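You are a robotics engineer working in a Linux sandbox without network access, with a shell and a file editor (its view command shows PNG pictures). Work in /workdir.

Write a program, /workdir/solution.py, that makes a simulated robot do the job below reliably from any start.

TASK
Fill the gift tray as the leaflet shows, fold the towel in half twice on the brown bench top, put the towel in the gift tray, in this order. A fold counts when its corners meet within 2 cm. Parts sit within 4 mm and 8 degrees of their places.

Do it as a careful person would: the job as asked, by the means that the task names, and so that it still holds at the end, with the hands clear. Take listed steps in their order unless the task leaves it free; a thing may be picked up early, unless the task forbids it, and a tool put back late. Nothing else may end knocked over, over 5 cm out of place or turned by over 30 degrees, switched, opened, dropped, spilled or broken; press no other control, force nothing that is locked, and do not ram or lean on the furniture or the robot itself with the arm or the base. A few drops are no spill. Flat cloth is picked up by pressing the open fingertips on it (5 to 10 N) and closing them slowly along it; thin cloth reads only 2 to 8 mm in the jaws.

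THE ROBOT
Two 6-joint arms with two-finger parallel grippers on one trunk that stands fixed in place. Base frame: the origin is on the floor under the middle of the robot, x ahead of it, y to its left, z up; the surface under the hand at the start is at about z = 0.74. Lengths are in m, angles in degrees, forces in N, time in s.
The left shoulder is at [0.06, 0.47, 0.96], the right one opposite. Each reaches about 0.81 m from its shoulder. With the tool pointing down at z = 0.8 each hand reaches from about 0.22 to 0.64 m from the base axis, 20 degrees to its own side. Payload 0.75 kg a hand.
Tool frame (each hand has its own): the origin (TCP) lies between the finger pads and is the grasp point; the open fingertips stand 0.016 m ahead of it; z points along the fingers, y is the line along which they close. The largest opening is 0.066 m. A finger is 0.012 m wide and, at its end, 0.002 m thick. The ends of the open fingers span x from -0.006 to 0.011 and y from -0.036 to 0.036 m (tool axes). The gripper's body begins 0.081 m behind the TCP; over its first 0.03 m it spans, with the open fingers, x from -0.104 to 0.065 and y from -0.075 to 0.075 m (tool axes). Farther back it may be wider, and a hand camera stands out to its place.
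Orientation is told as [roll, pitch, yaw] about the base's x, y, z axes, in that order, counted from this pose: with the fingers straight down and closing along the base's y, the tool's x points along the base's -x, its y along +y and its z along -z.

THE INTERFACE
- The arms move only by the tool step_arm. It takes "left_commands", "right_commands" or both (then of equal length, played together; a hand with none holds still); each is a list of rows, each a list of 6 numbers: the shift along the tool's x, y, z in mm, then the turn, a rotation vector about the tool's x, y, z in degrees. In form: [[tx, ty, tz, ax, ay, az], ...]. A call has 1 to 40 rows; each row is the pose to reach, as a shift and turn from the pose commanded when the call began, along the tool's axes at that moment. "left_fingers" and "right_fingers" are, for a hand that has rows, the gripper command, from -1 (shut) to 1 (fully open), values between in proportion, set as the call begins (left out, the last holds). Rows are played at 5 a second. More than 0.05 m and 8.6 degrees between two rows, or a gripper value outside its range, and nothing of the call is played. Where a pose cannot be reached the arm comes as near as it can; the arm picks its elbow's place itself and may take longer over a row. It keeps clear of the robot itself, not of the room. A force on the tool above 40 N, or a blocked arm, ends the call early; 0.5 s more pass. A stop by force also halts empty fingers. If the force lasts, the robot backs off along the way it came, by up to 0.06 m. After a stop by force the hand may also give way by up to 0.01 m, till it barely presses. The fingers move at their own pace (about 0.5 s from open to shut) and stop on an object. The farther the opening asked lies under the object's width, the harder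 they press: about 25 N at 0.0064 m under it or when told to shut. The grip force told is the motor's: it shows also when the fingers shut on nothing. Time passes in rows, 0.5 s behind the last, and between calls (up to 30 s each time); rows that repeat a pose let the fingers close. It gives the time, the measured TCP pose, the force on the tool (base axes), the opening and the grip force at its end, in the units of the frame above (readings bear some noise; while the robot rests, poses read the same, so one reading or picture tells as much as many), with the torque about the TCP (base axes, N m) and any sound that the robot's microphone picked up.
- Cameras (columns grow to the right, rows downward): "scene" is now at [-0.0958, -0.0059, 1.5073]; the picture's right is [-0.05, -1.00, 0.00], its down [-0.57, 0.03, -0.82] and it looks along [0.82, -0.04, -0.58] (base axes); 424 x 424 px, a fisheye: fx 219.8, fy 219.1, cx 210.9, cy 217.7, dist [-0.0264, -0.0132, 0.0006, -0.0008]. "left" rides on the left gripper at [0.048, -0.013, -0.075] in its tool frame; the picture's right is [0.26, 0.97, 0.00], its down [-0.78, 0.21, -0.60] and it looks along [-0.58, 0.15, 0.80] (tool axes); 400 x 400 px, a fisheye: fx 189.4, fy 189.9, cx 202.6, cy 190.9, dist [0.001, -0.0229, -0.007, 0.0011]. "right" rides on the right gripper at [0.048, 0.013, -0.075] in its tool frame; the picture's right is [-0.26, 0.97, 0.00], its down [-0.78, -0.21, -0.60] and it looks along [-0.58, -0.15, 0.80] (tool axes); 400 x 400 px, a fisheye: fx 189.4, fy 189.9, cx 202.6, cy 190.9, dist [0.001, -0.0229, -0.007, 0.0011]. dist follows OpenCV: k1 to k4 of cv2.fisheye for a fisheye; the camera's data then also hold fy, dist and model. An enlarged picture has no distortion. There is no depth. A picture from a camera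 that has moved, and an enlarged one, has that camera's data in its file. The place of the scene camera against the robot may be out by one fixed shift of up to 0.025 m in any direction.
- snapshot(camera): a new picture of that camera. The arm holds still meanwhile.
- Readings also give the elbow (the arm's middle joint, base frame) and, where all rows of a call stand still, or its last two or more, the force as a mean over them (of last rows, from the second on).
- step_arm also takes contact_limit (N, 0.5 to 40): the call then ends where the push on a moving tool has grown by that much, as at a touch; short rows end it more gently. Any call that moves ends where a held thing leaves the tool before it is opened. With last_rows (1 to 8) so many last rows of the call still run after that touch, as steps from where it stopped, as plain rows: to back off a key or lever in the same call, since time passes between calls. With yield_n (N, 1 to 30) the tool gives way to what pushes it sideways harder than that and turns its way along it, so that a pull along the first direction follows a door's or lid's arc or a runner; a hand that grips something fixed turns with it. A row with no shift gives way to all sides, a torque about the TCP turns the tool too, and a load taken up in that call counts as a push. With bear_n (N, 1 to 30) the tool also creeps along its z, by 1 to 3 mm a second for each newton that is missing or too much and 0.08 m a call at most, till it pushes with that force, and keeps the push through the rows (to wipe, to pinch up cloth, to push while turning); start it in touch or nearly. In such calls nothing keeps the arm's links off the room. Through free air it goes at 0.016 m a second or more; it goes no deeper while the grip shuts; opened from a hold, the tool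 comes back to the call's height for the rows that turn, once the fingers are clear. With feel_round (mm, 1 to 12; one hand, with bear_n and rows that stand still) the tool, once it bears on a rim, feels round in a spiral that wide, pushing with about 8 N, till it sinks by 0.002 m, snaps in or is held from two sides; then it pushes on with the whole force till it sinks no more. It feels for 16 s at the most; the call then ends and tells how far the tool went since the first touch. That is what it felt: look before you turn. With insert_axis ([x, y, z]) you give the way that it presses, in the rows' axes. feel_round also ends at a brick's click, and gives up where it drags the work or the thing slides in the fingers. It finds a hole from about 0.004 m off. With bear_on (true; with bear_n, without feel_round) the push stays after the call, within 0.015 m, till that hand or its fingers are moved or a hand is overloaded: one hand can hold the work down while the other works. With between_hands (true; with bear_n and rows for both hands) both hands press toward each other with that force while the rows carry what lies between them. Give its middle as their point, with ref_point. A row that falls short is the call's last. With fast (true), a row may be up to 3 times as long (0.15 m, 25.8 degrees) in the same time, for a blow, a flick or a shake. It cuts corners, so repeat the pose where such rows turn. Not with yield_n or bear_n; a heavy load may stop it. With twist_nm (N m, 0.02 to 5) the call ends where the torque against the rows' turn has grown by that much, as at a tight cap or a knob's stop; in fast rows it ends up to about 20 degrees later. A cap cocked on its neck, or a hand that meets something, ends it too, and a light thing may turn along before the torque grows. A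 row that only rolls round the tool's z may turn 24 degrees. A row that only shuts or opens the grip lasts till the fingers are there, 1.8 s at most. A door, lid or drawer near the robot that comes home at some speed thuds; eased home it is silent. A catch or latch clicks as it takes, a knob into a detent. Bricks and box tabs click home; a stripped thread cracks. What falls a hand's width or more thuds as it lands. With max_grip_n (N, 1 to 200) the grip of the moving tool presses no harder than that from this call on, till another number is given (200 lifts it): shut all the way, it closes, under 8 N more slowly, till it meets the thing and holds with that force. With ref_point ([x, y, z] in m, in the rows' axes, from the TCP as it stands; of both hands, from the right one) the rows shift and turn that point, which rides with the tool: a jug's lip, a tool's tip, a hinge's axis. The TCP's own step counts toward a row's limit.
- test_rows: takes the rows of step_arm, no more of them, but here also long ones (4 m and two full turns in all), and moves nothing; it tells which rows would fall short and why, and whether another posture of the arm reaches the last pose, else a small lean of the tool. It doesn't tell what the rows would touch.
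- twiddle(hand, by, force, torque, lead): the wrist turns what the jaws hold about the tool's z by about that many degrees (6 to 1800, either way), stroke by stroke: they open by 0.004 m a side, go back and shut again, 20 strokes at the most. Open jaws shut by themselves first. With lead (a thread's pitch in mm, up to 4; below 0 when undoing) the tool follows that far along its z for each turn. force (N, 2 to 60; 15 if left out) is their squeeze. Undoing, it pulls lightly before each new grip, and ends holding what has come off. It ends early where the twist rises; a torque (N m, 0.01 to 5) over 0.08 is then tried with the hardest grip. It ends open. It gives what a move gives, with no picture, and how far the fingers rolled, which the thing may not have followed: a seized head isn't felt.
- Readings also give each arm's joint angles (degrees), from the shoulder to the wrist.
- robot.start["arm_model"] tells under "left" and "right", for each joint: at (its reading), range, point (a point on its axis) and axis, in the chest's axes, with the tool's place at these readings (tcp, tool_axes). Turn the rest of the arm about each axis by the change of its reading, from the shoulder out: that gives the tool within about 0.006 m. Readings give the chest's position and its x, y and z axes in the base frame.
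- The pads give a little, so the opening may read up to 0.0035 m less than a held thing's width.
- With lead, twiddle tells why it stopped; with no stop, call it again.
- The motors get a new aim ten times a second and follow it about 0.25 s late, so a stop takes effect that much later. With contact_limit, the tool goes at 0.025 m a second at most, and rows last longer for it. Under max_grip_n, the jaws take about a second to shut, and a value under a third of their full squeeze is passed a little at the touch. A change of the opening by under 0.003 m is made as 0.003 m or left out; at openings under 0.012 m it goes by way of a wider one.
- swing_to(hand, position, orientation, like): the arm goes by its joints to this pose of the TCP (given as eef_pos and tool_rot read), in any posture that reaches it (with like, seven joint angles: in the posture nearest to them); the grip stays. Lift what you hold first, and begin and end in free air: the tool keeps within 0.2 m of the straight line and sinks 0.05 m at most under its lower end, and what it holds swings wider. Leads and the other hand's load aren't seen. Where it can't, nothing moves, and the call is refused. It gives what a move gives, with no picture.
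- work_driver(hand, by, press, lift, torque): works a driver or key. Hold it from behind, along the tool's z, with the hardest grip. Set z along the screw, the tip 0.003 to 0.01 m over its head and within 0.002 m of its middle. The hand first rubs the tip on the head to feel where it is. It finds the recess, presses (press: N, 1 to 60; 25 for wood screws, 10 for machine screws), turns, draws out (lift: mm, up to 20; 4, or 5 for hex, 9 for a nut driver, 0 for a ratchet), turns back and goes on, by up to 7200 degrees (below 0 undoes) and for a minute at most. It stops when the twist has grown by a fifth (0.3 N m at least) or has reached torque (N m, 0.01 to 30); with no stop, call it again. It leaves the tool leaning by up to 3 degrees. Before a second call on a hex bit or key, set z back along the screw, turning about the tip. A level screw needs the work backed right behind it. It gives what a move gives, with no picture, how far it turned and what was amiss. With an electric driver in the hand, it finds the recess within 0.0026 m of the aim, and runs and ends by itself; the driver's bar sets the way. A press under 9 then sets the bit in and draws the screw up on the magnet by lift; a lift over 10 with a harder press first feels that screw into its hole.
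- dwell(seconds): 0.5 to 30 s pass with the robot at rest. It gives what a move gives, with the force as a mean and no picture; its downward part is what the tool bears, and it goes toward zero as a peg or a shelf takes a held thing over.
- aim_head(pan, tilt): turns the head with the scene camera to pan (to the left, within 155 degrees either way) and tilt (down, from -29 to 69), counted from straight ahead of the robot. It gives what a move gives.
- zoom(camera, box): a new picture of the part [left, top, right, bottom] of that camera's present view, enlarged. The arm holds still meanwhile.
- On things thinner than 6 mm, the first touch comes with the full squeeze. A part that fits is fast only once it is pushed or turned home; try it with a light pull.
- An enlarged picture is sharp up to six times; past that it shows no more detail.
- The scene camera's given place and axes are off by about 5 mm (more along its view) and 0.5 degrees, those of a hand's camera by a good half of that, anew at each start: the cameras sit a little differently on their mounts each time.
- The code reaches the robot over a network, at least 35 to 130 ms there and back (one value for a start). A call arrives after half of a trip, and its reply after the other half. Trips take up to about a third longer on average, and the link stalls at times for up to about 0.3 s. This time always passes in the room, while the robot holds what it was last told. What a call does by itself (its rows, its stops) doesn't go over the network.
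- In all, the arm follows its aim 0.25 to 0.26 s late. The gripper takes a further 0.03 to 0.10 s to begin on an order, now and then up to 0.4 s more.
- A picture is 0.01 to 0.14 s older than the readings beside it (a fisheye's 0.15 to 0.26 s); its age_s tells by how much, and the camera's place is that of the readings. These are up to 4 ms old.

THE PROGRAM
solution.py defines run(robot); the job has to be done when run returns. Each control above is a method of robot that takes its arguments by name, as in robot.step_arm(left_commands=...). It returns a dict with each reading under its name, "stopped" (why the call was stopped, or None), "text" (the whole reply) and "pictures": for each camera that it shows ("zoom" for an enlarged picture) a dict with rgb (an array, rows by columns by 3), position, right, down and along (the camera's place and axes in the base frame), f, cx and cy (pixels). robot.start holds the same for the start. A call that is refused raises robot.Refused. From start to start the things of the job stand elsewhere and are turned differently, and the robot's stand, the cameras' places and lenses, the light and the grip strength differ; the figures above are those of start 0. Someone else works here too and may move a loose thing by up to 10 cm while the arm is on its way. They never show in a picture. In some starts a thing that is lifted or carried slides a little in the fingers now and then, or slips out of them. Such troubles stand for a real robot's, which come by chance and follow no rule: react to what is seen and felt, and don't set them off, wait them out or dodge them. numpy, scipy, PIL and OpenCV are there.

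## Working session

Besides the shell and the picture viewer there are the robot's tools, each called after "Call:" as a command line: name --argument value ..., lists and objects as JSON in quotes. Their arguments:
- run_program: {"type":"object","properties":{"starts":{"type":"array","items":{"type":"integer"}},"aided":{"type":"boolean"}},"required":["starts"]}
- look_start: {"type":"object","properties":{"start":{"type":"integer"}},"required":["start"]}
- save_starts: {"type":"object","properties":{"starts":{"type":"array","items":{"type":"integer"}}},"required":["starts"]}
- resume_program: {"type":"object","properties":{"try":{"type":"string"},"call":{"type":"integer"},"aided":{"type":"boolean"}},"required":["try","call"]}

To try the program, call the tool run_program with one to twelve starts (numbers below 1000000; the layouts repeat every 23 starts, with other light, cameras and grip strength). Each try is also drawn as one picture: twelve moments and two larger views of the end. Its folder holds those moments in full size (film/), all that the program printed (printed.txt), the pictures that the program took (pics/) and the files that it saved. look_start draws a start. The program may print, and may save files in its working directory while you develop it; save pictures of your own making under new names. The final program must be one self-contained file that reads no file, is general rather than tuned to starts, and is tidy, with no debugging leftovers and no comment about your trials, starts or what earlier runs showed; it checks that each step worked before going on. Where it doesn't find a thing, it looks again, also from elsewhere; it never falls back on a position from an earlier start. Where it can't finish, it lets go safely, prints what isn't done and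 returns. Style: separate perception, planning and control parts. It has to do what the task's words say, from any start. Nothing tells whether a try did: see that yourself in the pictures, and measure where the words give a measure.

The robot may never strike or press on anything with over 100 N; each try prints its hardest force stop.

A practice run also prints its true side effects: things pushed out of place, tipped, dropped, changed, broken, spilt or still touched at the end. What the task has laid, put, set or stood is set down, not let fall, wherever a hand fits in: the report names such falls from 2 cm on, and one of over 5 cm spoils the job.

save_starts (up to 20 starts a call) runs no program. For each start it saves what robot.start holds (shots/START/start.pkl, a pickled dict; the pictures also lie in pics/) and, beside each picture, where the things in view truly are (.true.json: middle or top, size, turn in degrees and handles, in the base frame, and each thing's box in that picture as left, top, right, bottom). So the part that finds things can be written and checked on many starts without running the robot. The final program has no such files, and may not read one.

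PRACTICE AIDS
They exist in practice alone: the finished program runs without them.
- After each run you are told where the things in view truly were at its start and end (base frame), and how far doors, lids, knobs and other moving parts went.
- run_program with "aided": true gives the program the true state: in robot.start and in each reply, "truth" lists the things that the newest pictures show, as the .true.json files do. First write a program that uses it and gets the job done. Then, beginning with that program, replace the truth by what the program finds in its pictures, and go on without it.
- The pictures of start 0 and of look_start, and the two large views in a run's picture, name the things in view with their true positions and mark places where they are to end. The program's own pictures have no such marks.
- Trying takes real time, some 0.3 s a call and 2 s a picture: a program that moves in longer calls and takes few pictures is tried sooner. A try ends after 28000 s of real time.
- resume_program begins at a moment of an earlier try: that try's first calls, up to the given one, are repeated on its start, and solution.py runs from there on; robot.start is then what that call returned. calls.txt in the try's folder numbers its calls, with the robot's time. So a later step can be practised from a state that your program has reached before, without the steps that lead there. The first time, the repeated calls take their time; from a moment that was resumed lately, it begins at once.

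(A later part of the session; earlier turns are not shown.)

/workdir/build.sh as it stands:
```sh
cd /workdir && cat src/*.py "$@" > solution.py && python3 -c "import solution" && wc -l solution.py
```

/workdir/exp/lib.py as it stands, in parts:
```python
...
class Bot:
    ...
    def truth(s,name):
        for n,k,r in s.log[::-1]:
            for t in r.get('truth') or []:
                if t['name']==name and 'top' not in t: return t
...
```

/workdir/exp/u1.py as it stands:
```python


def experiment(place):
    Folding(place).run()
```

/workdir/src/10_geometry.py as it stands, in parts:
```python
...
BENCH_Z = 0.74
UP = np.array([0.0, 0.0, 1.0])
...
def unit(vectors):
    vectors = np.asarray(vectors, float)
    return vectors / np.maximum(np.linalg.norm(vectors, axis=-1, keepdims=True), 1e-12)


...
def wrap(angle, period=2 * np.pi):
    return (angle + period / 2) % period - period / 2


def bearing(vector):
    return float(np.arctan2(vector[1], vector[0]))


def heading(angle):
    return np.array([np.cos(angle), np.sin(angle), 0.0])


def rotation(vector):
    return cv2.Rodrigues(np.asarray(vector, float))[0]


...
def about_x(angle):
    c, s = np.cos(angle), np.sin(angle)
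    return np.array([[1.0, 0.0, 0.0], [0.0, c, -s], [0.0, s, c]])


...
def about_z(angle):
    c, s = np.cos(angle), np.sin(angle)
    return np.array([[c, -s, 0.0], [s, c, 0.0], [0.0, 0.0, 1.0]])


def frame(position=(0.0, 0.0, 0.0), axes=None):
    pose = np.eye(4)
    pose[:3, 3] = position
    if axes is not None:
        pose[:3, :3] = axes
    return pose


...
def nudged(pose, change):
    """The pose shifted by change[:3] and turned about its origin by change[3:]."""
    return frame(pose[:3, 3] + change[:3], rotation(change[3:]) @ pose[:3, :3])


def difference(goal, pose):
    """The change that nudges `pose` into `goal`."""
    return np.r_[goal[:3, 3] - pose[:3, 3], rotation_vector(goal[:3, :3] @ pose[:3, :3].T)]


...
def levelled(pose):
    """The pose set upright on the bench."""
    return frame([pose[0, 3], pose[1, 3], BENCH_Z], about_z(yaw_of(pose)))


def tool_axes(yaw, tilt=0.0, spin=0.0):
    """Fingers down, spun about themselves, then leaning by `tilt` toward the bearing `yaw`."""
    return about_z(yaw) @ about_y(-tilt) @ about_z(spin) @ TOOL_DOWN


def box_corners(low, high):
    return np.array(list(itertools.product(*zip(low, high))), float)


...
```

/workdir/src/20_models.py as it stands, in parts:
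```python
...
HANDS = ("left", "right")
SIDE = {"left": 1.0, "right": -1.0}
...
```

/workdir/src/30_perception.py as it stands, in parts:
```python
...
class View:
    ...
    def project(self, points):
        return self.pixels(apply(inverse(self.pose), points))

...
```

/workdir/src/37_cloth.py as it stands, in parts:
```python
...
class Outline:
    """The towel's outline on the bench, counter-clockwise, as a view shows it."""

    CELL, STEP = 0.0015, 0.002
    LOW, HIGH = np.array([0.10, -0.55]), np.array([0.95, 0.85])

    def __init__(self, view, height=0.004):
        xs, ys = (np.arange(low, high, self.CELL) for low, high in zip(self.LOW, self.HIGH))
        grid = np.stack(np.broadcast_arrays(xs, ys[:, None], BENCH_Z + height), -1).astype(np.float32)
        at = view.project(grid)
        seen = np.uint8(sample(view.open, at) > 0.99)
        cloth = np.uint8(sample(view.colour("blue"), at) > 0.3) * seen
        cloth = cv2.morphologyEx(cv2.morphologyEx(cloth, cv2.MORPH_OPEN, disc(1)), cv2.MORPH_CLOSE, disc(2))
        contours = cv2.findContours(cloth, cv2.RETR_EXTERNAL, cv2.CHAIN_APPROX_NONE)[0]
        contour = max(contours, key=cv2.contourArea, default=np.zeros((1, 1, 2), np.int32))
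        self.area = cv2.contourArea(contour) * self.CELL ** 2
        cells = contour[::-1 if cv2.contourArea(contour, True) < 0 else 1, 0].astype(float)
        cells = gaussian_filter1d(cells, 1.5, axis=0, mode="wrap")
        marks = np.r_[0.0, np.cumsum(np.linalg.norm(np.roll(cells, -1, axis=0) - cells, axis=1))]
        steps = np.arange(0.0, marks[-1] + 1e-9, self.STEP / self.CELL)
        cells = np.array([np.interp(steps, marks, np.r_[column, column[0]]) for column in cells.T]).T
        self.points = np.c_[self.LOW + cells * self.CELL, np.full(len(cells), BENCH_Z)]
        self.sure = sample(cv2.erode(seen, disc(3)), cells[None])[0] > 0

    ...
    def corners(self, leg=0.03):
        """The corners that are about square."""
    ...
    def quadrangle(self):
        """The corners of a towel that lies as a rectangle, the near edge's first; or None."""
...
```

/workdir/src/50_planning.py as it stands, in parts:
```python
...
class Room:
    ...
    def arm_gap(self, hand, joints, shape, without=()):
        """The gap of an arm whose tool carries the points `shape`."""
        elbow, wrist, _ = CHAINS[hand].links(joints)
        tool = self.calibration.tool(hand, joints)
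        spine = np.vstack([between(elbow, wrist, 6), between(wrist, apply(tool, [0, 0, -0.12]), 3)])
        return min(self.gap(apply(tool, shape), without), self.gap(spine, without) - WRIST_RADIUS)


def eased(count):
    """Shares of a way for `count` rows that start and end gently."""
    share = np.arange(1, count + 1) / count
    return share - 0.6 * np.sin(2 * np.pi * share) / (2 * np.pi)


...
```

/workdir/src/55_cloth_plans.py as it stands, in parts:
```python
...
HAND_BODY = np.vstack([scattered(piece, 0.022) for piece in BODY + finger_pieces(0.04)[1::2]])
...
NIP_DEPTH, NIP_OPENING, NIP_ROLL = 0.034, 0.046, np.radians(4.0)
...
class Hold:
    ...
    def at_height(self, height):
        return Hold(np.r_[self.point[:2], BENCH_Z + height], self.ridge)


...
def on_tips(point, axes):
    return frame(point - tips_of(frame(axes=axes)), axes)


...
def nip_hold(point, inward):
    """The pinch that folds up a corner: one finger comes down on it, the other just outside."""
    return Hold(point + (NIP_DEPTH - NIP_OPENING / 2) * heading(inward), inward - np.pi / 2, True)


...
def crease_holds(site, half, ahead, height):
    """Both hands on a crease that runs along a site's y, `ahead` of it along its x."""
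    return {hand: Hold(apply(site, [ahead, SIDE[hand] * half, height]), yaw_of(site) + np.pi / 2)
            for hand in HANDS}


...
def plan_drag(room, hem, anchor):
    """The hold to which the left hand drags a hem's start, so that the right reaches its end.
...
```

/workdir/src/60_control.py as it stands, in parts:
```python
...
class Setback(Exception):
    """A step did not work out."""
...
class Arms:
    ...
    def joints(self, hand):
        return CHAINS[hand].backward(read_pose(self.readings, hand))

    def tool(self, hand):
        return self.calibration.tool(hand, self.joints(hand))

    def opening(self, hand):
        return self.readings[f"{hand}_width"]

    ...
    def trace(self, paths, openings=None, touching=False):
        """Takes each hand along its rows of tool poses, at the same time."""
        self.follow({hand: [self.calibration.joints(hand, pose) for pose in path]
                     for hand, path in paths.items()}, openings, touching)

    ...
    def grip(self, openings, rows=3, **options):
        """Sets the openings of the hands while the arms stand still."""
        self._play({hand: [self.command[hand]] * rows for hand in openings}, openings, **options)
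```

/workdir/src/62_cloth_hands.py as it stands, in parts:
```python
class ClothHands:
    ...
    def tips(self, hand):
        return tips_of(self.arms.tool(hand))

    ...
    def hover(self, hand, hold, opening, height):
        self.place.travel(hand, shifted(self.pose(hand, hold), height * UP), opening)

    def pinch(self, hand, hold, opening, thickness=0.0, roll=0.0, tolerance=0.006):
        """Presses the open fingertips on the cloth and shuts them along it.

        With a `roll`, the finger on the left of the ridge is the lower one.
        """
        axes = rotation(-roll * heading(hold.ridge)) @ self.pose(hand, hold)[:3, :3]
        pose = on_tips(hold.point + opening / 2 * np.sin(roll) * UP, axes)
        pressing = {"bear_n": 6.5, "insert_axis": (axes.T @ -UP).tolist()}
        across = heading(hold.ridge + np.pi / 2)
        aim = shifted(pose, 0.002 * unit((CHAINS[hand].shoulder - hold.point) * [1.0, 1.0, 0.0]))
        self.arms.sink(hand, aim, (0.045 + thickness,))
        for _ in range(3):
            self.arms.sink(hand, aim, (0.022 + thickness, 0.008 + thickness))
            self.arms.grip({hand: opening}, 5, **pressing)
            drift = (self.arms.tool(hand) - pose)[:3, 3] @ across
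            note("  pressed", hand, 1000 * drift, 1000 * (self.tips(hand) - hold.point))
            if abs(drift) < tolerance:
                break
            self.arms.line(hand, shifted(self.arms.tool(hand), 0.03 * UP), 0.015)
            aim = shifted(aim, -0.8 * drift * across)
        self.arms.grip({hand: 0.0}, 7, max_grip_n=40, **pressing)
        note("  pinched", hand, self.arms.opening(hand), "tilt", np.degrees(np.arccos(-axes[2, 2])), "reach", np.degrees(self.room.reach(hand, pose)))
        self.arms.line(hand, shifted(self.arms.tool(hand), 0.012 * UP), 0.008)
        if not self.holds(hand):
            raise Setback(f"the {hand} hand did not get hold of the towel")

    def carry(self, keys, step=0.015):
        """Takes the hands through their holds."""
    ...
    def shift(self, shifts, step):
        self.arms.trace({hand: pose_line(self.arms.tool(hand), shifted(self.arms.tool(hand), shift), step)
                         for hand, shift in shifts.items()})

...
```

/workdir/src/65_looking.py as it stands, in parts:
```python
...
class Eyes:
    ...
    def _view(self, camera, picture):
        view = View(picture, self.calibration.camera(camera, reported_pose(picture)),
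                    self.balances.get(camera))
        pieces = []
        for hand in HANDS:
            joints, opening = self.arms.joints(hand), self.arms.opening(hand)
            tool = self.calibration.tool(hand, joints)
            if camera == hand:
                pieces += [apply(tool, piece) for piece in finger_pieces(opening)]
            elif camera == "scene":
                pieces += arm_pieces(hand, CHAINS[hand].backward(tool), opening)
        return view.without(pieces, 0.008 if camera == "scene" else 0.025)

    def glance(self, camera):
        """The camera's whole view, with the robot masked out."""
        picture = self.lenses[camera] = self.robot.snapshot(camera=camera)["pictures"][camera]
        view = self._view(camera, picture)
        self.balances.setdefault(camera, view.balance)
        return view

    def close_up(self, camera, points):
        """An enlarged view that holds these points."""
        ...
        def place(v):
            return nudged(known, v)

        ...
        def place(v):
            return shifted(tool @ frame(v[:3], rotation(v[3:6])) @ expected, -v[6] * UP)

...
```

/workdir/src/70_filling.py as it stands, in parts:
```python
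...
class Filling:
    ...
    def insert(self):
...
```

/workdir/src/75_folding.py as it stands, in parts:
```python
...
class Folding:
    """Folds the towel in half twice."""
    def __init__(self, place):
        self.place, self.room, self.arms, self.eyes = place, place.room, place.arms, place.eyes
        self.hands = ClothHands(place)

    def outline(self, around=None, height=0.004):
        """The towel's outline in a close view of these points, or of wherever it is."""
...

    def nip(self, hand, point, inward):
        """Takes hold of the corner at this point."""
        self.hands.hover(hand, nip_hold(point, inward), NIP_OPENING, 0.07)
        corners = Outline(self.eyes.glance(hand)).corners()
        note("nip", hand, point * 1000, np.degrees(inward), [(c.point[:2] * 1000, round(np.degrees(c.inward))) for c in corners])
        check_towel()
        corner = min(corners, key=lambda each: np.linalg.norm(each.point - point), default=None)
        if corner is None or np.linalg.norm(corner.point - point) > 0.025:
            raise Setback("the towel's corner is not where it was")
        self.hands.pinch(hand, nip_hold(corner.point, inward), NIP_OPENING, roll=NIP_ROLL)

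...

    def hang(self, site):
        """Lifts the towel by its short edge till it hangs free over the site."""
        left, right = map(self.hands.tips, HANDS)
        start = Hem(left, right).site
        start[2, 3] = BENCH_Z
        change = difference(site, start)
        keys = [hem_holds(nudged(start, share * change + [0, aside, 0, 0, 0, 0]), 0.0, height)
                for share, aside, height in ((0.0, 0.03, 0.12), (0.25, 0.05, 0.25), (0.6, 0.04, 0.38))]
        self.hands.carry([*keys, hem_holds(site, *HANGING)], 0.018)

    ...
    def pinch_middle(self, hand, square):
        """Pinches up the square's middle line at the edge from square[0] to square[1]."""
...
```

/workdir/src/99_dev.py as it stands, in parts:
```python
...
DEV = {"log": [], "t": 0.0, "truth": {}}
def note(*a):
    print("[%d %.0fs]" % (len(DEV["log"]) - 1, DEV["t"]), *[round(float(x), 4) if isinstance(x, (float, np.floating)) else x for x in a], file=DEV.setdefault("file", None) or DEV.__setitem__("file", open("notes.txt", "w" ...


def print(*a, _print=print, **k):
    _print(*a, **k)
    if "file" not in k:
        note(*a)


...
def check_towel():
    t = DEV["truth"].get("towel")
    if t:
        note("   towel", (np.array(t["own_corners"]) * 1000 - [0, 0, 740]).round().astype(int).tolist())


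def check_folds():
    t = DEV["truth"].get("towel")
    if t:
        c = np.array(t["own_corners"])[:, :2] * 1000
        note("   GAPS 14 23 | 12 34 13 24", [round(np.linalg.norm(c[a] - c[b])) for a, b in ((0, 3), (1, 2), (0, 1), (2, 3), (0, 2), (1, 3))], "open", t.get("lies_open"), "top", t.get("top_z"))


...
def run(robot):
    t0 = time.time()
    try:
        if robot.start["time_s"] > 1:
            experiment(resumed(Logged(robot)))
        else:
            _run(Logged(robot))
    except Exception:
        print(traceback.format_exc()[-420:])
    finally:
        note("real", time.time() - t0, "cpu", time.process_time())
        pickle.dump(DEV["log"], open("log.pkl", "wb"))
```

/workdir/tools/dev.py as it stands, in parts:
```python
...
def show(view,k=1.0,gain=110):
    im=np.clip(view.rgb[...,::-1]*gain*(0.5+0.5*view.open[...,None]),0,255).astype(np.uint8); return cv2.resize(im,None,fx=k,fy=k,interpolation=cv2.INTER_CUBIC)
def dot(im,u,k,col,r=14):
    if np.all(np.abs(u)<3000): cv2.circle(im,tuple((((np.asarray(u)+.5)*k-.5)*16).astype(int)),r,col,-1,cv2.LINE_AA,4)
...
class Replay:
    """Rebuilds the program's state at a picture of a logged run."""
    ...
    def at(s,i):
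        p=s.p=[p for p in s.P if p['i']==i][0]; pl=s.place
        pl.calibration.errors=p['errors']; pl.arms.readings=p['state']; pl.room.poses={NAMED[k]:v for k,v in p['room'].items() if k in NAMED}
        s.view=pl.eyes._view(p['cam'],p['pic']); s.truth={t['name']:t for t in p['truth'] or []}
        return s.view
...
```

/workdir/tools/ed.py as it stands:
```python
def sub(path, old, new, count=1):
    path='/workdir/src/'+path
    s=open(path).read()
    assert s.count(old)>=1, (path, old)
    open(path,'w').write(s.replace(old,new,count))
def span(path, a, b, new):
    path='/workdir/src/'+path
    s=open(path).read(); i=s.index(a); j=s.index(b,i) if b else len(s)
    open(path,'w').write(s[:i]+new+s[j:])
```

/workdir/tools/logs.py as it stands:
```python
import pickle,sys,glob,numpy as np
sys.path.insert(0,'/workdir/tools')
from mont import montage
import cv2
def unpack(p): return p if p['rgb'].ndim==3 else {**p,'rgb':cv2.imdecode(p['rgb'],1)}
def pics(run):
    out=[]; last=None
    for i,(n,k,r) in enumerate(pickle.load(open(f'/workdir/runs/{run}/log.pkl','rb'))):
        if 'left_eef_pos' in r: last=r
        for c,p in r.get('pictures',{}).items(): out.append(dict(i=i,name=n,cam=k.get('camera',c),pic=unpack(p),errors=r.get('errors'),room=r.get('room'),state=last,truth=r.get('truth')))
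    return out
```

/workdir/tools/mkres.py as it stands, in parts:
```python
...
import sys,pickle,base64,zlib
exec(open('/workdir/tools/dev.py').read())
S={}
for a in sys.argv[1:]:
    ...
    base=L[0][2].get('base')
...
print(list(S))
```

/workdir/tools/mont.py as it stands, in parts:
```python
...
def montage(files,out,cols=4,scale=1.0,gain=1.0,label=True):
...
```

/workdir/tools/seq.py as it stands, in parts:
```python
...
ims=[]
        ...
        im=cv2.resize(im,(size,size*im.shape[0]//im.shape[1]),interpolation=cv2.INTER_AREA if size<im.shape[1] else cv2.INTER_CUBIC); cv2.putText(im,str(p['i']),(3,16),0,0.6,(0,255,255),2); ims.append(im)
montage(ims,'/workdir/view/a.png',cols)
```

```bash
cd /workdir && cat > tools/ol.py <<'E'
# ol.py run i,j,k [height]: outlines over the pictures
exec(open('/workdir/tools/dev.py').read())
R=Replay(sys.argv[1]); ims=[]; h=float(sys.argv[3]) if len(sys.argv)>3 else 0.004
idx=[int(x) for x in sys.argv[2].split(',')]
k=1.3 if len(idx)<7 else 0.95
for i in idx:
    v=R.at(i); im=show(v,k*400/v.size[0],95); o=Outline(v,h); kk=k*400/v.size[0]
    for p,s in zip(o.points[::2],o.sure[::2]): dot(im,v.project(p+h*UP),kk,(0,255,0) if s else (0,0,255))
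    if 'towel' in R.truth:
        for p in R.truth['towel']['own_corners']: dot(im,v.project(np.array(p)),kk,(255,0,255),36)
    for c in o.corners(): dot(im,v.project(c.point+h*UP),kk,(0,255,255),36)
    cv2.putText(im,str(i),(3,16),0,0.6,(0,255,255),2); ims.append(im)
montage(ims,'/workdir/view/a.png',3 if len(idx)<7 else 4)
E
python3 tools/ol.py 028_start7 6,8,16
```

```text
(no output)
```

View /workdir/view/a.png

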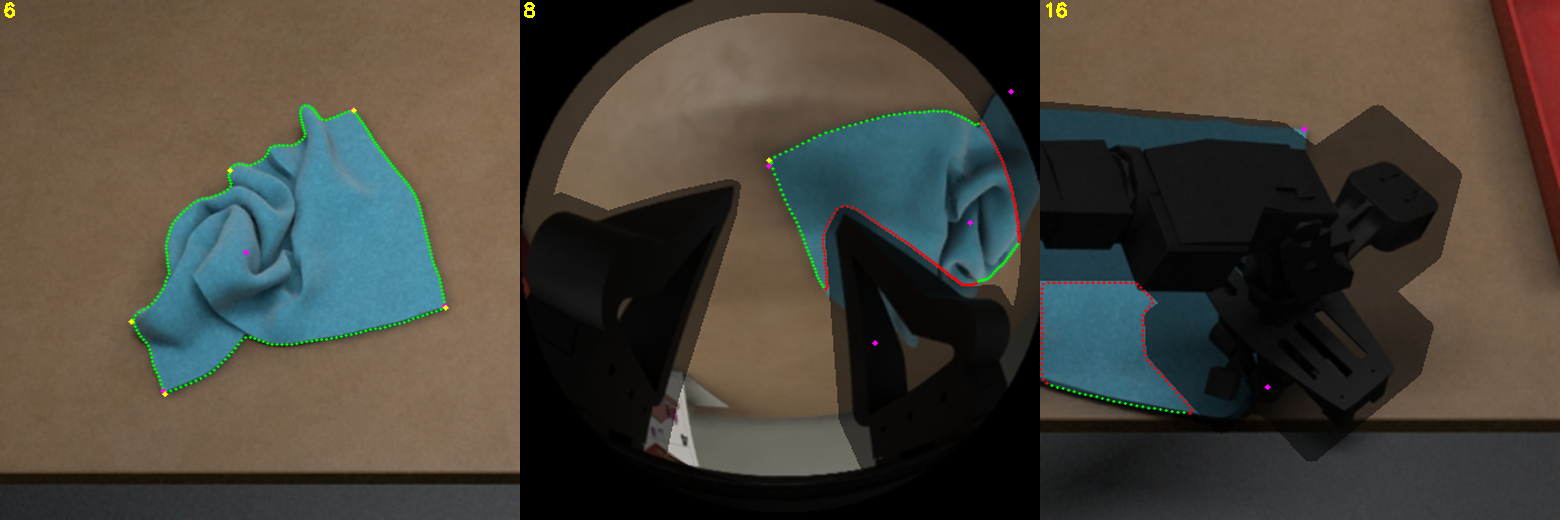

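```bash
cd /workdir && python3 - <<'E'
import sys; sys.path.insert(0,'/workdir/tools')
from ed import *
sub('65_looking.py','''            elif camera == "scene":
                pieces += arm_pieces''','''            else:
                pieces += arm_pieces''')
sub('37_cloth.py','''    """The towel's outline on the bench, counter-clockwise, as a view shows it."""''','''    """The outline, counter-clockwise, of the towel's largest patch or of that `near` a point.

    It is taken to lie `height` over the bench, and is `sure` where nothing hides its outside.
    """''')
sub('37_cloth.py','def __init__(self, view, height=0.004):','def __init__(self, view, height=0.004, near=None):')
sub('37_cloth.py','''        contour = max(contours, key=cv2.contourArea, default=np.zeros((1, 1, 2), np.int32))
''','''        contour = max((each for each in contours if cv2.contourArea(each) * self.CELL ** 2 > 0.0006),
                      key=cv2.contourArea if near is None else lambda each: cv2.pointPolygonTest(
                          each, ((near[:2] - self.LOW) / self.CELL).tolist(), True),
                      default=np.zeros((1, 1, 2), np.int32))
''')
span('75_folding.py','    def nip(self','    def hang(self','''    def corner_near(self, hand, point, inward, height, doubt):
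        """The corner that the hand's camera sees within `doubt` of a point."""
        self.hands.hover(hand, nip_hold(point, inward), NIP_OPENING, height)
        corners = Outline(self.eyes.glance(hand), near=point).corners()
        note("corner", hand, point * 1000, np.degrees(inward), [(c.point[:2] * 1000, round(np.degrees(c.inward)), round(np.degrees(c.skew))) for c in corners])
        check_towel()
        corners = [corner for corner in corners if np.linalg.norm(corner.point - point) < doubt
                   and abs(wrap(corner.inward - inward)) < 0.8]
        if not corners:
            raise Setback("the towel's corner is not where it should be")
        return min(corners, key=lambda corner: np.linalg.norm(corner.point - point))

    def nip(self, hand, point, inward):
        corner = self.corner_near(hand, point, inward, 0.07, 0.025)
        self.hands.pinch(hand, nip_hold(corner.point, inward), NIP_OPENING, roll=NIP_ROLL)

    def take_hem(self, outline):
        """Takes a short edge by both its corners."""
        hems = outline.hems()
        note("hems", [(h.start[:2] * 1000, h.end[:2] * 1000, round(h.length, 3), round(np.degrees(h.facing))) for h in hems])
        if not hems:
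            raise Setback("no short edge of the towel lies open")
        hem = hems[0]
        self.nip("left", hem.start, hem.facing - np.pi / 4)
        drag = plan_drag(self.room, hem, hem.start + 0.25 * heading(hem.facing))
        self.hands.carry([{"left": drag}], 0.012)
        way = drag.ridge + np.pi / 4
        corner = self.corner_near("right", drag.at_height(0.0).point + 0.235 * heading(way),
                                  way + 0.7 * np.pi, 0.13, 0.1)
        self.nip("right", corner.point, corner.inward)

''')
E
sh build.sh exp/u1.py
```

```text
2558 solution.py
```

Call:
resume_program --try "010_start7" --call 213 --aided true

```text
start 7: the program ran to its end; ended at 437 s after 25 calls; force stops 0; side effects: hair towel is still touched; picture: runs/029_start7/film.png
truly, at the start (base frame, m): gift tray middle [0.491, -0.361, 0.76], turned 92.0 degrees; hair mask jar middle [0.285, -0.173, 0.765], turned 172.0 degrees; shampoo bar box middle [0.525, -0.011, 0.775], turned -5.0 degrees; hair oil bottle middle [0.431, 0.008, 0.785], turned -104.0 degrees; hair tie box middle [0.51, -0.147, 0.78], turned -41.0 degrees; hair mist bottle middle [0.614, -0.089, 0.789], turned -109.0 degrees; conditioner bottle middle [0.623, -0.163, 0.799], turned 27.0 degrees; towel middle [0.433, 0.261, 0.757], its own corners [[0.295, 0.322, 0.743], [0.431, 0.282, 0.743], [0.604, 0.21, 0.743], [0.375, 0.106, 0.743]], 36% lying open; brown bench top top [0.605, 0.02, 0.74], turned -90.0 degrees; gift tray top [0.49, -0.328, 0.744], turned 92.0 degrees
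truly, at the end (base frame, m): gift tray middle [0.493, -0.361, 0.76], turned 92.0 degrees; hair mask jar middle [0.619, -0.444, 0.769], turned -157.0 degrees; hair mist bottle middle [0.422, -0.452, 0.793], turned 178.0 degrees; conditioner bottle middle [0.37, -0.453, 0.803], turned -60.0 degrees; towel middle [0.375, 0.163, 0.751], its own corners [[0.284, 0.33, 0.743], [0.422, 0.271, 0.743], [0.468, -0.06, 0.743], [0.239, -0.024, 0.761]], 67% lying open; brown bench top top [0.605, 0.02, 0.74], turned -90.0 degrees; gift tray top [0.492, -0.328, 0.744], turned 92.0 degrees; gift set leaflet middle [0.799, -0.271, 0.873], turned -82.0 degrees
^^^^^^^^^^^^^^^^^^^^^^^^^^^^^^
  File "solution.py", line 2316, in nip
    self.hands.pinch(hand, nip_hold(corner.point, inward), NIP_OPENING, roll=NIP_ROLL)
    ~~~~~~~~~~~~~~~~^^^^^^^^^^^^^^^^^^^^^^^^^^^^^^^^^^^^^^^^^^^^^^^^^^^^^^^^^^^^^^^^^^
  File "solution.py", line 1811, in pinch
    raise Setback(f"the {hand} hand did not get hold of the towel")
<run_path>.Setback: the right hand did not get hold of the towel
```

```bash
cd /workdir && r=$(ls runs | tail -1); grep -v sink runs/$r/notes.txt | sed 's/array//g' | cut -c1-260; python3 tools/seq.py $r all 5 300
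```

```text
[6 389s]    towel [[295, 322, 3], [431, 282, 3], [604, 210, 3], [375, 106, 3]]
[6 389s] hems [(([372.2, 105.1]), ([602.7, 209.2]), 0.253, 114)]
[8 398s] corner left [372.2 105.1 740. ] 69.3003 [(([371. , 106.3]), 63, 7)]
[8 398s]    towel [[295, 322, 3], [431, 282, 3], [604, 210, 3], [375, 106, 3]]
[12 406s]   pressed left 1.3656 [-1.7  2.1  0.9]
[13 409s]   pinched left 0.0035 tilt 4.0 reach 27.3549
[15 416s]   at [(21, 0.0035, [234, -20, 21])]
[17 424s] corner right [468.9 -42.7 740. ] 120.4467 [(([472.8, -64.7]), 129, 1)]
[17 424s]    towel [[284, 329, 3], [423, 272, 4], [473, -63, 3], [239, -24, 22]]
[19 426s] corner right [472.8 -64.7 740. ] 129.1657 [(([472.8, -64.5]), 129, 2)]
[19 426s]    towel [[284, 329, 3], [423, 272, 4], [473, -63, 3], [239, -24, 22]]
[23 434s]   pressed right -2.9482 [ 2.2 -2.2  4.1]
[24 436s]   pinched right 0.0 tilt 18.4247 reach 19.0531
[25 437s] ^^^^^^^^^^^^^^^^^^^^^^^^^^^^^^
  File "solution.py", line 2316, in nip
    self.hands.pinch(hand, nip_hold(corner.point, inward), NIP_OPENING, roll=NIP_ROLL)
    ~~~~~~~~~~~~~~~~^^^^^^^^^^^^^^^^^^^^^^^^^^^^^^^^^^^^^^^^^^^^^^^^^^^^^^^^^^^^^^^^^^
  File "solution.py", line 1811, in pinch
    raise Setback(f"the {hand} hand did not get hold of the towel")
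<run_path>.Setback: the right hand did not get hold of the towel

[25 437s] real 75.9647 cpu 1.5608
```

```bash
cd /workdir && python3 - <<'E'
import sys; sys.path.insert(0,'/workdir/tools')
from ed import *
sub('62_cloth_hands.py','is the lower one','is the higher one')
sub('62_cloth_hands.py','rotation(-roll * heading','rotation(roll * heading')
sub('99_dev.py','print(traceback.format_exc()[-420:])','print(" | ".join(l.strip()[20:] if "File" in l else l for l in traceback.format_exc().splitlines() if "File" in l or not l.startswith(" "))[-300:])')
E
sh build.sh exp/u1.py
```

```text
2558 solution.py
```

Call:
resume_program --try "010_start7" --call 213 --aided true

```text
start 7: the program ran to its end; ended at 558 s after 65 calls; force stops 0; side effects: none; picture: runs/030_start7/film.png
truly, at the start (base frame, m): gift tray middle [0.491, -0.361, 0.76], turned 92.0 degrees; hair mask jar middle [0.285, -0.173, 0.765], turned 172.0 degrees; shampoo bar box middle [0.525, -0.011, 0.775], turned -5.0 degrees; hair oil bottle middle [0.431, 0.008, 0.785], turned -104.0 degrees; hair tie box middle [0.51, -0.147, 0.78], turned -41.0 degrees; hair mist bottle middle [0.614, -0.089, 0.789], turned -109.0 degrees; conditioner bottle middle [0.623, -0.163, 0.799], turned 27.0 degrees; towel middle [0.433, 0.261, 0.757], its own corners [[0.295, 0.322, 0.743], [0.431, 0.282, 0.743], [0.604, 0.21, 0.743], [0.375, 0.106, 0.743]], 36% lying open; brown bench top top [0.605, 0.02, 0.74], turned -90.0 degrees; gift tray top [0.49, -0.328, 0.744], turned 92.0 degrees
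truly, at the end (base frame, m): gift tray middle [0.493, -0.361, 0.76], turned 92.0 degrees; hair mask jar middle [0.619, -0.444, 0.769], turned -157.0 degrees; shampoo bar box middle [0.561, -0.446, 0.779], turned 92.0 degrees; hair oil bottle middle [0.515, -0.448, 0.789], turned -148.0 degrees; hair tie box middle [0.467, -0.45, 0.784], turned -88.0 degrees; hair mist bottle middle [0.422, -0.452, 0.793], turned 178.0 degrees; conditioner bottle middle [0.37, -0.453, 0.803], turned -60.0 degrees; towel middle [0.364, 0.012, 0.753], its own corners [[0.28, -0.099, 0.743], [0.302, -0.107, 0.743], [0.323, -0.096, 0.743], [0.28, -0.09, 0.749]], 27% lying open; brown bench top top [0.605, 0.02, 0.74], turned -90.0 degrees; gift tray top [0.492, -0.328, 0.744], turned 92.0 degrees; sun fluid box middle [0.535, -0.82, 0.789], turned -75.0 degrees; wide lock lid middle [0.45, -0.895, 0.757], turned -99.0 degrees
```

```bash
cd /workdir && r=$(ls runs | tail -1); grep -v sink runs/$r/notes.txt | sed 's/array//g' | cut -c1-260 | tail -n +8; python3 tools/seq.py $r all 5 300
```

```text
[17 424s] corner right [468.9 -42.7 740. ] 120.4467 [(([472.9, -65.1]), 129, 1)]
[17 424s]    towel [[284, 329, 3], [423, 272, 4], [473, -64, 3], [240, -25, 26]]
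[19 426s] corner right [472.9 -65.1 740. ] 129.2826 [(([472.5, -65.2]), 129, 2)]
[19 426s]    towel [[284, 329, 3], [423, 272, 4], [473, -64, 3], [240, -25, 26]]
[23 434s]   pressed right -3.4754 [ 0.4 -4.3  1.1]
[24 437s]   pinched right 0.0023 tilt 15.5123 reach 18.244
[27 450s]   at [(20, 0.0027, [241, 146, 515]), (19, 0.0023, [271, -73, 512])]
[28 450s]    towel [[271, 190, 53], [289, -59, 38], [269, -80, 524], [237, 144, 520]]
[28 450s] hem []
[29 457s]   at [(19, 0.0027, [531, 174, 228]), (18, 0.0023, [558, -45, 229])]
[30 457s]    towel [[322, 200, 3], [325, -54, 3], [555, -48, 240], [529, 171, 236]]
[30 457s] hem [(([319. , 199.1]), ([322., -55.]), 0.254, 1)]
[30 457s] site [285.  40.] 6.0 cost 0.3518
[31 462s]   at [(26, 0.0027, [433, 181, 99]), (18, 0.0023, [439, -40, 98])]
[32 462s]    towel [[322, 200, 3], [325, -54, 3], [440, -40, 111], [432, 178, 107]]
[32 462s] hem [(([319.8, 199. ]), ([322.9, -55.1]), 0.254, 1)]
[33 466s]   at [(31, 0.0027, [343, 180, 8]), (19, 0.0023, [351, -40, 7])]
[39 483s]    towel [[301, 196, 3], [310, -60, 3], [328, -64, 14], [299, 188, 8]]
[39 483s] SQUARE [298.4 196.4 301.8 -62.6 561.9 -44.2 538.3 212.6] [259.1 260.7 257.8 240.4]
[39 483s]    GAPS 14 23 | 12 34 13 24 [8, 18, 256, 254, 261, 248] open 0.52 top 0.76
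[42 494s] middle right [320.1  68.3 740. ] [322.4  66.5 740. ] 0.2545
[42 494s]    towel [[301, 196, 3], [310, -60, 3], [328, -64, 14], [299, 188, 8]]
[46 502s]   pressed right -2.3315 [ 1.8 -2.2  5.2]
[47 505s]   pinched right 0.0082 tilt 24.0 reach 9.5776
[50 514s] middle left [510.2  81.4 740. ] [501.8  82.5 740. ] 0.249
[50 514s]    towel [[292, 180, 3], [299, -19, 3], [310, -28, 13], [292, 174, 9]]
[54 522s]   pressed left 1.037 [-0.2  1.   4.7]
[55 528s]   pinched left 0.0086 tilt 24.0 reach 15.1253
[58 542s]   at [(17, 0.0082, [291, 87, 135]), (12, 0.0074, [290, -89, 131])]
[59 542s]    towel [[297, -103, 21], [303, -114, 33], [309, -102, 42], [266, -94, 27]]
[60 547s]   at [(21, 0.0082, [409, 85, 17]), (21, 0.0074, [405, -84, 14])]
[65 558s]    towel [[280, -99, 3], [302, -107, 3], [323, -96, 3], [280, -90, 9]]
[65 558s] PACKET [ 309.2  141.8  260.1 -102.8  415.2 -113.7  443.6  123.4] [249.5 155.5 238.8 135.7]
[65 558s]    GAPS 14 23 | 12 34 13 24 [9, 24, 23, 43, 43, 28] open 0.27 top 0.777
[65 558s] real 287.2978 cpu 3.3902
```

View /workdir/view/a.png

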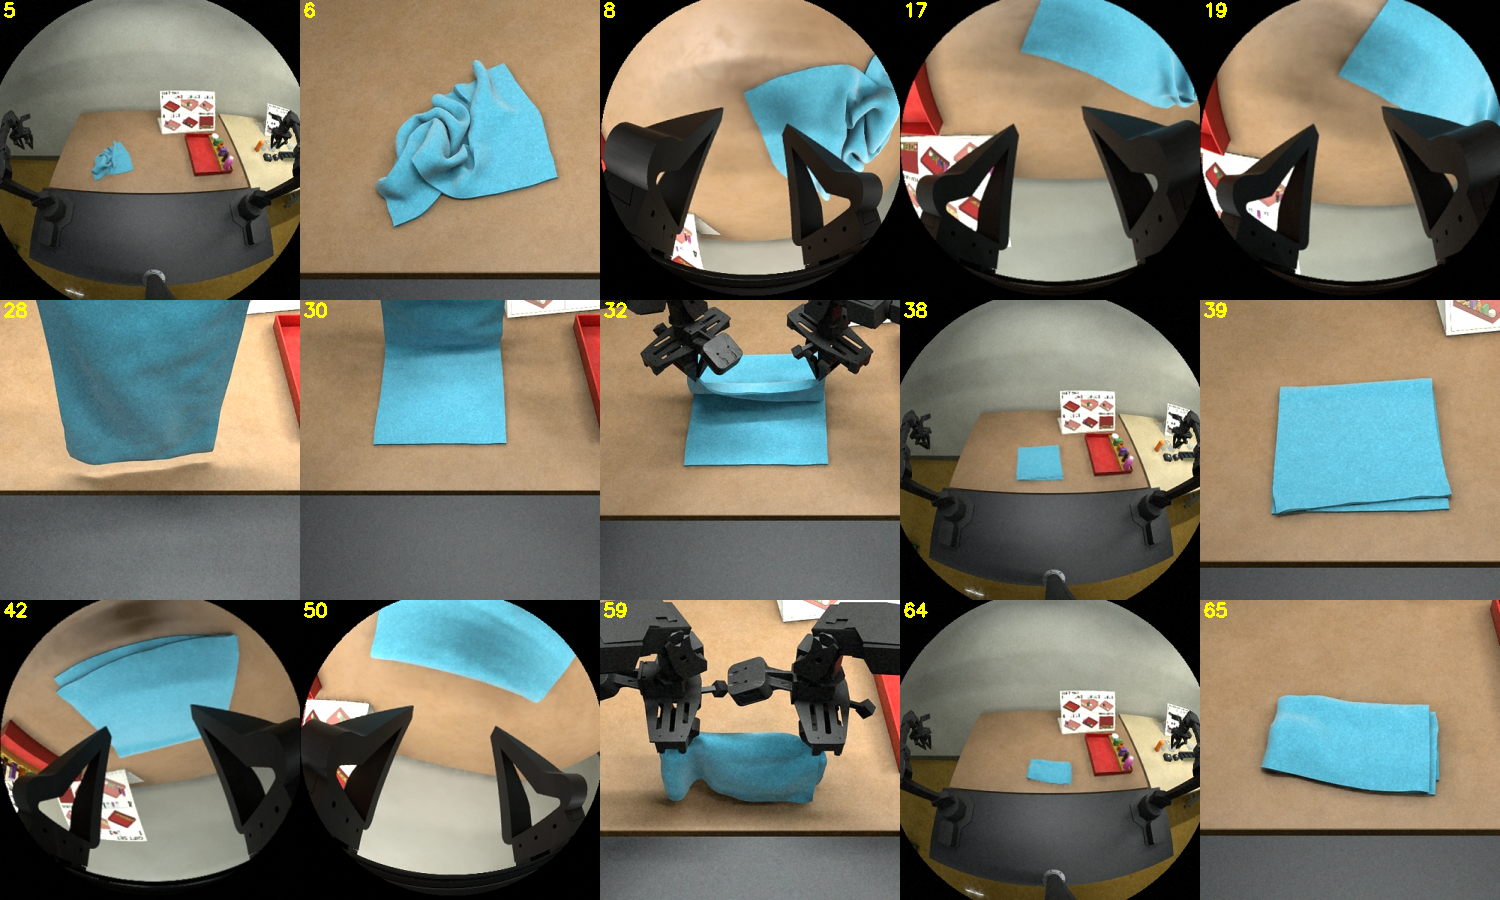

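```bash
cd /workdir && cat > exp/u2.py <<'E'
rad = np.radians


def C():
    return np.array(DEV["truth"]["towel"]["own_corners"])


def peek(f, tag=""):
    f.eyes.close_up("scene", box_corners((0.27, -0.12, 0.74), (0.52, 0.2, 0.85)))
    c = C()
    note(tag, (c * 1000 - [0, 0, 740]).round().astype(int).tolist(), "tips", [(1000 * (f.hands.tips(h) - [0, 0, BENCH_Z])).round().astype(int).tolist() for h in HANDS], [f.arms.opening(h) for h in HANDS])


def lengths(f, tag):
    peek(f, tag)
    c, t = C(), f.hands.tips("right")
    u = unit((c[0] - c[1]) * [1, 1, 0])
    note("   left/right", ((c[[0, 3]] - t) @ u * 1000).round(), ((t - c[[1, 2]]) @ u * 1000).round())


def experiment(place):
    f = Folding(place)
    square = f.outline(height=0.008).quadrangle()
    f.pinch_middle("right", square)
    lengths(f, "near")
    f.pinch_middle("left", np.roll(square, 2, axis=0))
    lengths(f, "far")
    left, right = map(f.hands.tips, HANDS)
    start = levelled(frame((left + right) / 2, about_z(bearing(left - right) - np.pi / 2)))
    half = np.linalg.norm(left - right) / 2 - 0.001
    site = frame([0.40, 0.04, BENCH_Z])
    f.hands.carry([crease_holds(start, half, 0.0, 0.06)] + [
        crease_holds(nudged(start, share * difference(site, start)), half, 0.0, 0.145)
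        for share in (0.0, 0.33, 0.67, 1.0)], 0.012)
    peek(f, "hang")
    place.eyes.glance("right")
    place.eyes.glance("left")
E
sh build.sh exp/u2.py
```

```text
2591 solution.py
```

Call:
resume_program --try "025_start2" --call 250 --aided true

```text
start 2: the program ran to its end; ended at 512 s after 30 calls; force stops 0; side effects: hair towel is still touched; picture: runs/031_start2/film.png
truly, at the start (base frame, m): gift tray middle [0.449, -0.286, 0.76], turned 91.0 degrees; hair mask jar middle [0.4, -0.053, 0.765], turned 105.0 degrees; shampoo bar box middle [0.33, -0.08, 0.775], turned -94.0 degrees; hair oil bottle middle [0.508, -0.047, 0.785], turned -54.0 degrees; hair tie box middle [0.509, 0.024, 0.78], turned 73.0 degrees; hair mist bottle middle [0.579, -0.033, 0.789], turned -60.0 degrees; conditioner bottle middle [0.283, 0.023, 0.799], turned -172.0 degrees; towel middle [0.404, 0.303, 0.757], its own corners [[0.321, 0.422, 0.743], [0.415, 0.323, 0.743], [0.549, 0.191, 0.743], [0.3, 0.17, 0.743]], 36% lying open; brown bench top top [0.605, 0.02, 0.74], turned -90.0 degrees; gift tray top [0.449, -0.253, 0.744], turned 91.0 degrees
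truly, at the end (base frame, m): gift tray middle [0.451, -0.285, 0.76], turned 91.0 degrees; hair mask jar middle [0.575, -0.372, 0.769], turned 90.0 degrees; shampoo bar box middle [0.518, -0.372, 0.779], turned -89.0 degrees; hair oil bottle middle [0.47, -0.373, 0.789], turned -100.0 degrees; hair tie box middle [0.423, -0.374, 0.784], turned 91.0 degrees; hair mist bottle middle [0.378, -0.374, 0.793], turned -134.0 degrees; conditioner bottle middle [0.325, -0.375, 0.803], turned 144.0 degrees; towel middle [0.4, 0.045, 0.833], its own corners [[0.413, -0.074, 0.785], [0.422, -0.07, 0.764], [0.422, -0.078, 0.804], [0.379, -0.071, 0.789]], 11% lying open; brown bench top top [0.605, 0.02, 0.74], turned -90.0 degrees; gift tray top [0.451, -0.252, 0.744], turned 91.0 degrees; gift set leaflet middle [0.753, -0.242, 0.873], turned -85.0 degrees
```

```bash
cd /workdir && r=$(ls runs | tail -1); grep -v sink runs/$r/notes.txt | sed 's/array//g' | cut -c1-260; tail -2 runs/$r/calls.txt; python3 tools/seq.py $r all 4 380 7 99
```

```text
[6 456s]    towel [[269, 205, 3], [328, -43, 3], [329, -40, 14], [266, 204, 14]]
[9 467s] middle right [314.7  85.2 740. ] [316.3  86.9 740. ] 0.256
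[9 467s]    towel [[269, 205, 3], [328, -43, 3], [329, -40, 14], [266, 204, 14]]
[13 475s]   pressed right 1.2631 [0.6 1.6 8.5]
[14 478s]   pinched right 0.0086 tilt 30.0 reach 9.2322
[16 480s] near [[267, 175, 3], [312, -20, 3], [307, -6, 12], [265, 173, 14]] tips [[278, 620, 306], [316, 88, 11]] [0.0, 0.0086]
[16 480s]    left/right [95. 94.] [105.  90.]
[18 487s] middle left [495.4 128.5 740. ] [491.3 128.7 740. ] 0.2473
[18 487s]    towel [[267, 175, 3], [312, -20, 3], [307, -6, 12], [265, 172, 14]]
[22 495s]   pressed left -0.3734 [ 0.1 -0.4  5.8]
[23 498s]   pinched left 0.0112 tilt 15.0 reach 17.9743
[25 500s] far [[277, 179, 3], [318, -20, 3], [312, -7, 12], [276, 178, 14]] tips [[493, 125, 13], [317, 88, 16]] [0.0097, 0.0086]
[25 500s]    left/right [97. 96.] [106.  92.]
[27 511s]   at [(19, 0.0079, [401, 130, 141]), (12, 0.0083, [399, -51, 138])]
[28 511s] hang [[413, -74, 45], [422, -70, 24], [421, -78, 63], [379, -71, 49]] tips [[401, 130, 141], [399, -51, 138]] [0.0079, 0.0083]
[30 511s] real 121.5372 cpu 1.3474
279 511.4 s snapshot
280 511.6 s snapshot
```

View /workdir/view/a.png

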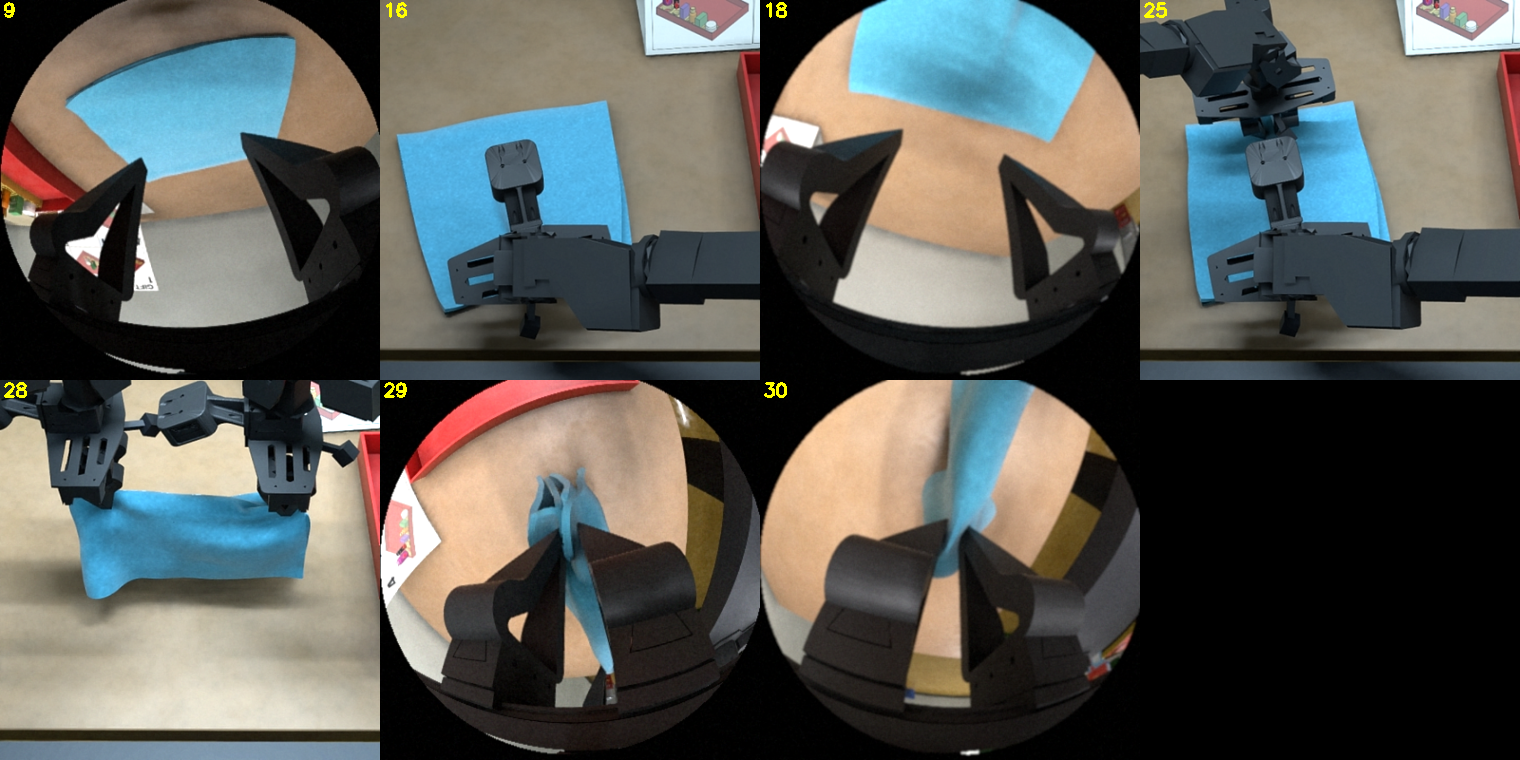

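```bash
cd /workdir && python3 tools/mkres.py 010_start2:188 010_start3:229 010_start5:297 010_start7:213 025_start2:250 031_start2:280 030_start7:272 030_start7:252 >/dev/null && cat > exp/u3.py <<'E'


def play(f, keys, y, half, step=0.012):
    ways = {h: [f.arms.tool(h)] + [on_tips(np.array([x, y + SIDE[h] * half, BENCH_Z + z]), about_x(-SIDE[h] * rad(12)) @ tool_axes(0, rad(lean), rad(90))) for x, z, lean in keys] for h in HANDS}
    legs = {hand: np.array([difference(b, a) for a, b in itertools.pairwise(way)]) for hand, way in ways.items()}
    marks = np.r_[0.0, np.cumsum(np.max([np.linalg.norm(leg[:, :3], axis=1) + 0.15 * np.linalg.norm(leg[:, 3:], axis=1) + 1e-6 for leg in legs.values()], axis=0))]
    stations = np.interp(eased(int(marks[-1] / step) + 2) * marks[-1], marks, np.arange(len(marks)))
    indices = np.minimum(stations.astype(int), len(keys) - 1)
    paths = {hand: [nudged(way[i], (s - i) * legs[hand][i]) for i, s in zip(indices, stations)] for hand, way in ways.items()}
    reach = [round(np.degrees(min(f.room.reach(h, p) for p in paths[h]))) for h in HANDS]
    gap = [round(1000 * min(f.room.arm_gap(h, f.room.calibration.joints(h, p), HAND_BODY) for p in paths[h])) for h in HANDS]
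    note("reach", reach, "gap", gap)
    assert min(reach) > 2 and min(gap) > 2
    f.arms.trace(paths)


def experiment(place):
    f = Folding(place)
    left, right = map(f.hands.tips, HANDS)
    y, half = 0.04, np.linalg.norm(left - right) / 2
    play(f, [(0.47, 0.145, 0)], y, half)
    peek(f, "hang")
    play(f, [(0.455, 0.10, 10), (0.42, 0.08, 25)], y, half)
    peek(f, "mid")
    play(f, [(0.37, 0.055, 40), (0.34, 0.04, 50)], y, half)
    peek(f, "low")
    play(f, [(0.30, 0.034, 52)], y, half)
    peek(f, "dragged")
    place.eyes.glance("right")
    f.arms.grip(dict.fromkeys(HANDS, 0.025), 4)
    peek(f, "open")
    f.hands.shift({h: -0.04 * f.arms.tool(h)[:3, 2] for h in HANDS}, 0.01)
    f.hands.shift(dict.fromkeys(HANDS, 0.07 * UP), 0.015)
    peek(f, "off")
    check_folds()
E
sh build.sh exp/u2.py exp/u3.py
```

```text
2626 solution.py
```

Call:
resume_program --try "031_start2" --call 280 --aided true

```text
start 2: the program ran to its end; ended at 519 s after 8 calls; force stops 0; side effects: hair towel is still touched; picture: runs/032_start2/film.png
truly, at the start (base frame, m): gift tray middle [0.449, -0.286, 0.76], turned 91.0 degrees; hair mask jar middle [0.4, -0.053, 0.765], turned 105.0 degrees; shampoo bar box middle [0.33, -0.08, 0.775], turned -94.0 degrees; hair oil bottle middle [0.508, -0.047, 0.785], turned -54.0 degrees; hair tie box middle [0.509, 0.024, 0.78], turned 73.0 degrees; hair mist bottle middle [0.579, -0.033, 0.789], turned -60.0 degrees; conditioner bottle middle [0.283, 0.023, 0.799], turned -172.0 degrees; towel middle [0.404, 0.303, 0.757], its own corners [[0.321, 0.422, 0.743], [0.415, 0.323, 0.743], [0.549, 0.191, 0.743], [0.3, 0.17, 0.743]], 36% lying open; brown bench top top [0.605, 0.02, 0.74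], turned -90.0 degrees; gift tray top [0.449, -0.253, 0.744], turned 91.0 degrees
truly, at the end (base frame, m): gift tray middle [0.451, -0.285, 0.76], turned 91.0 degrees; hair oil bottle middle [0.47, -0.373, 0.789], turned -100.0 degrees; hair tie box middle [0.423, -0.374, 0.784], turned 91.0 degrees; hair mist bottle middle [0.378, -0.374, 0.793], turned -134.0 degrees; conditioner bottle middle [0.325, -0.375, 0.803], turned 144.0 degrees; towel middle [0.43, 0.046, 0.781], its own corners [[0.454, -0.069, 0.743], [0.484, -0.066, 0.743], [0.467, -0.072, 0.751], [0.42, -0.063, 0.742]], 18% lying open; brown bench top top [0.605, 0.02, 0.74], turned -90.0 degrees; gift tray top [0.451, -0.252, 0.744], turned 91.0 degrees; gift set leaflet middle [0.753, -0.242, 0.873], turned -85.0 degrees
Traceback (most recent call last): | line 2547, in run | line 2616, in experiment | line 2604, in play | AssertionError
```

```bash
cd /workdir && r=$(ls runs | tail -1); grep -v sink runs/$r/notes.txt | sed 's/array//g' | cut -c1-260; python3 tools/seq.py $r all 4 380 5 99
```

```text
[4 512s] reach [34, 21] gap [40, 40]
[6 515s] hang [[475, -70, 43], [483, -68, 24], [487, -73, 63], [447, -67, 51]] tips [[470, 130, 145], [469, -52, 143]] [0.0079, 0.0083]
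[6 515s] reach [8, 22] gap [40, 40]
[8 519s] mid [[454, -69, 3], [484, -66, 3], [467, -72, 11], [420, -63, 2]] tips [[422, 130, 78], [417, -50, 74]] [0.0076, 0.0079]
[8 519s] reach [-12, 21] gap [12, 12]
[8 519s] Traceback (most recent call last): | line 2547, in run | line 2616, in experiment | line 2604, in play | AssertionError
[8 519s] real 27.5883 cpu 0.6659
```

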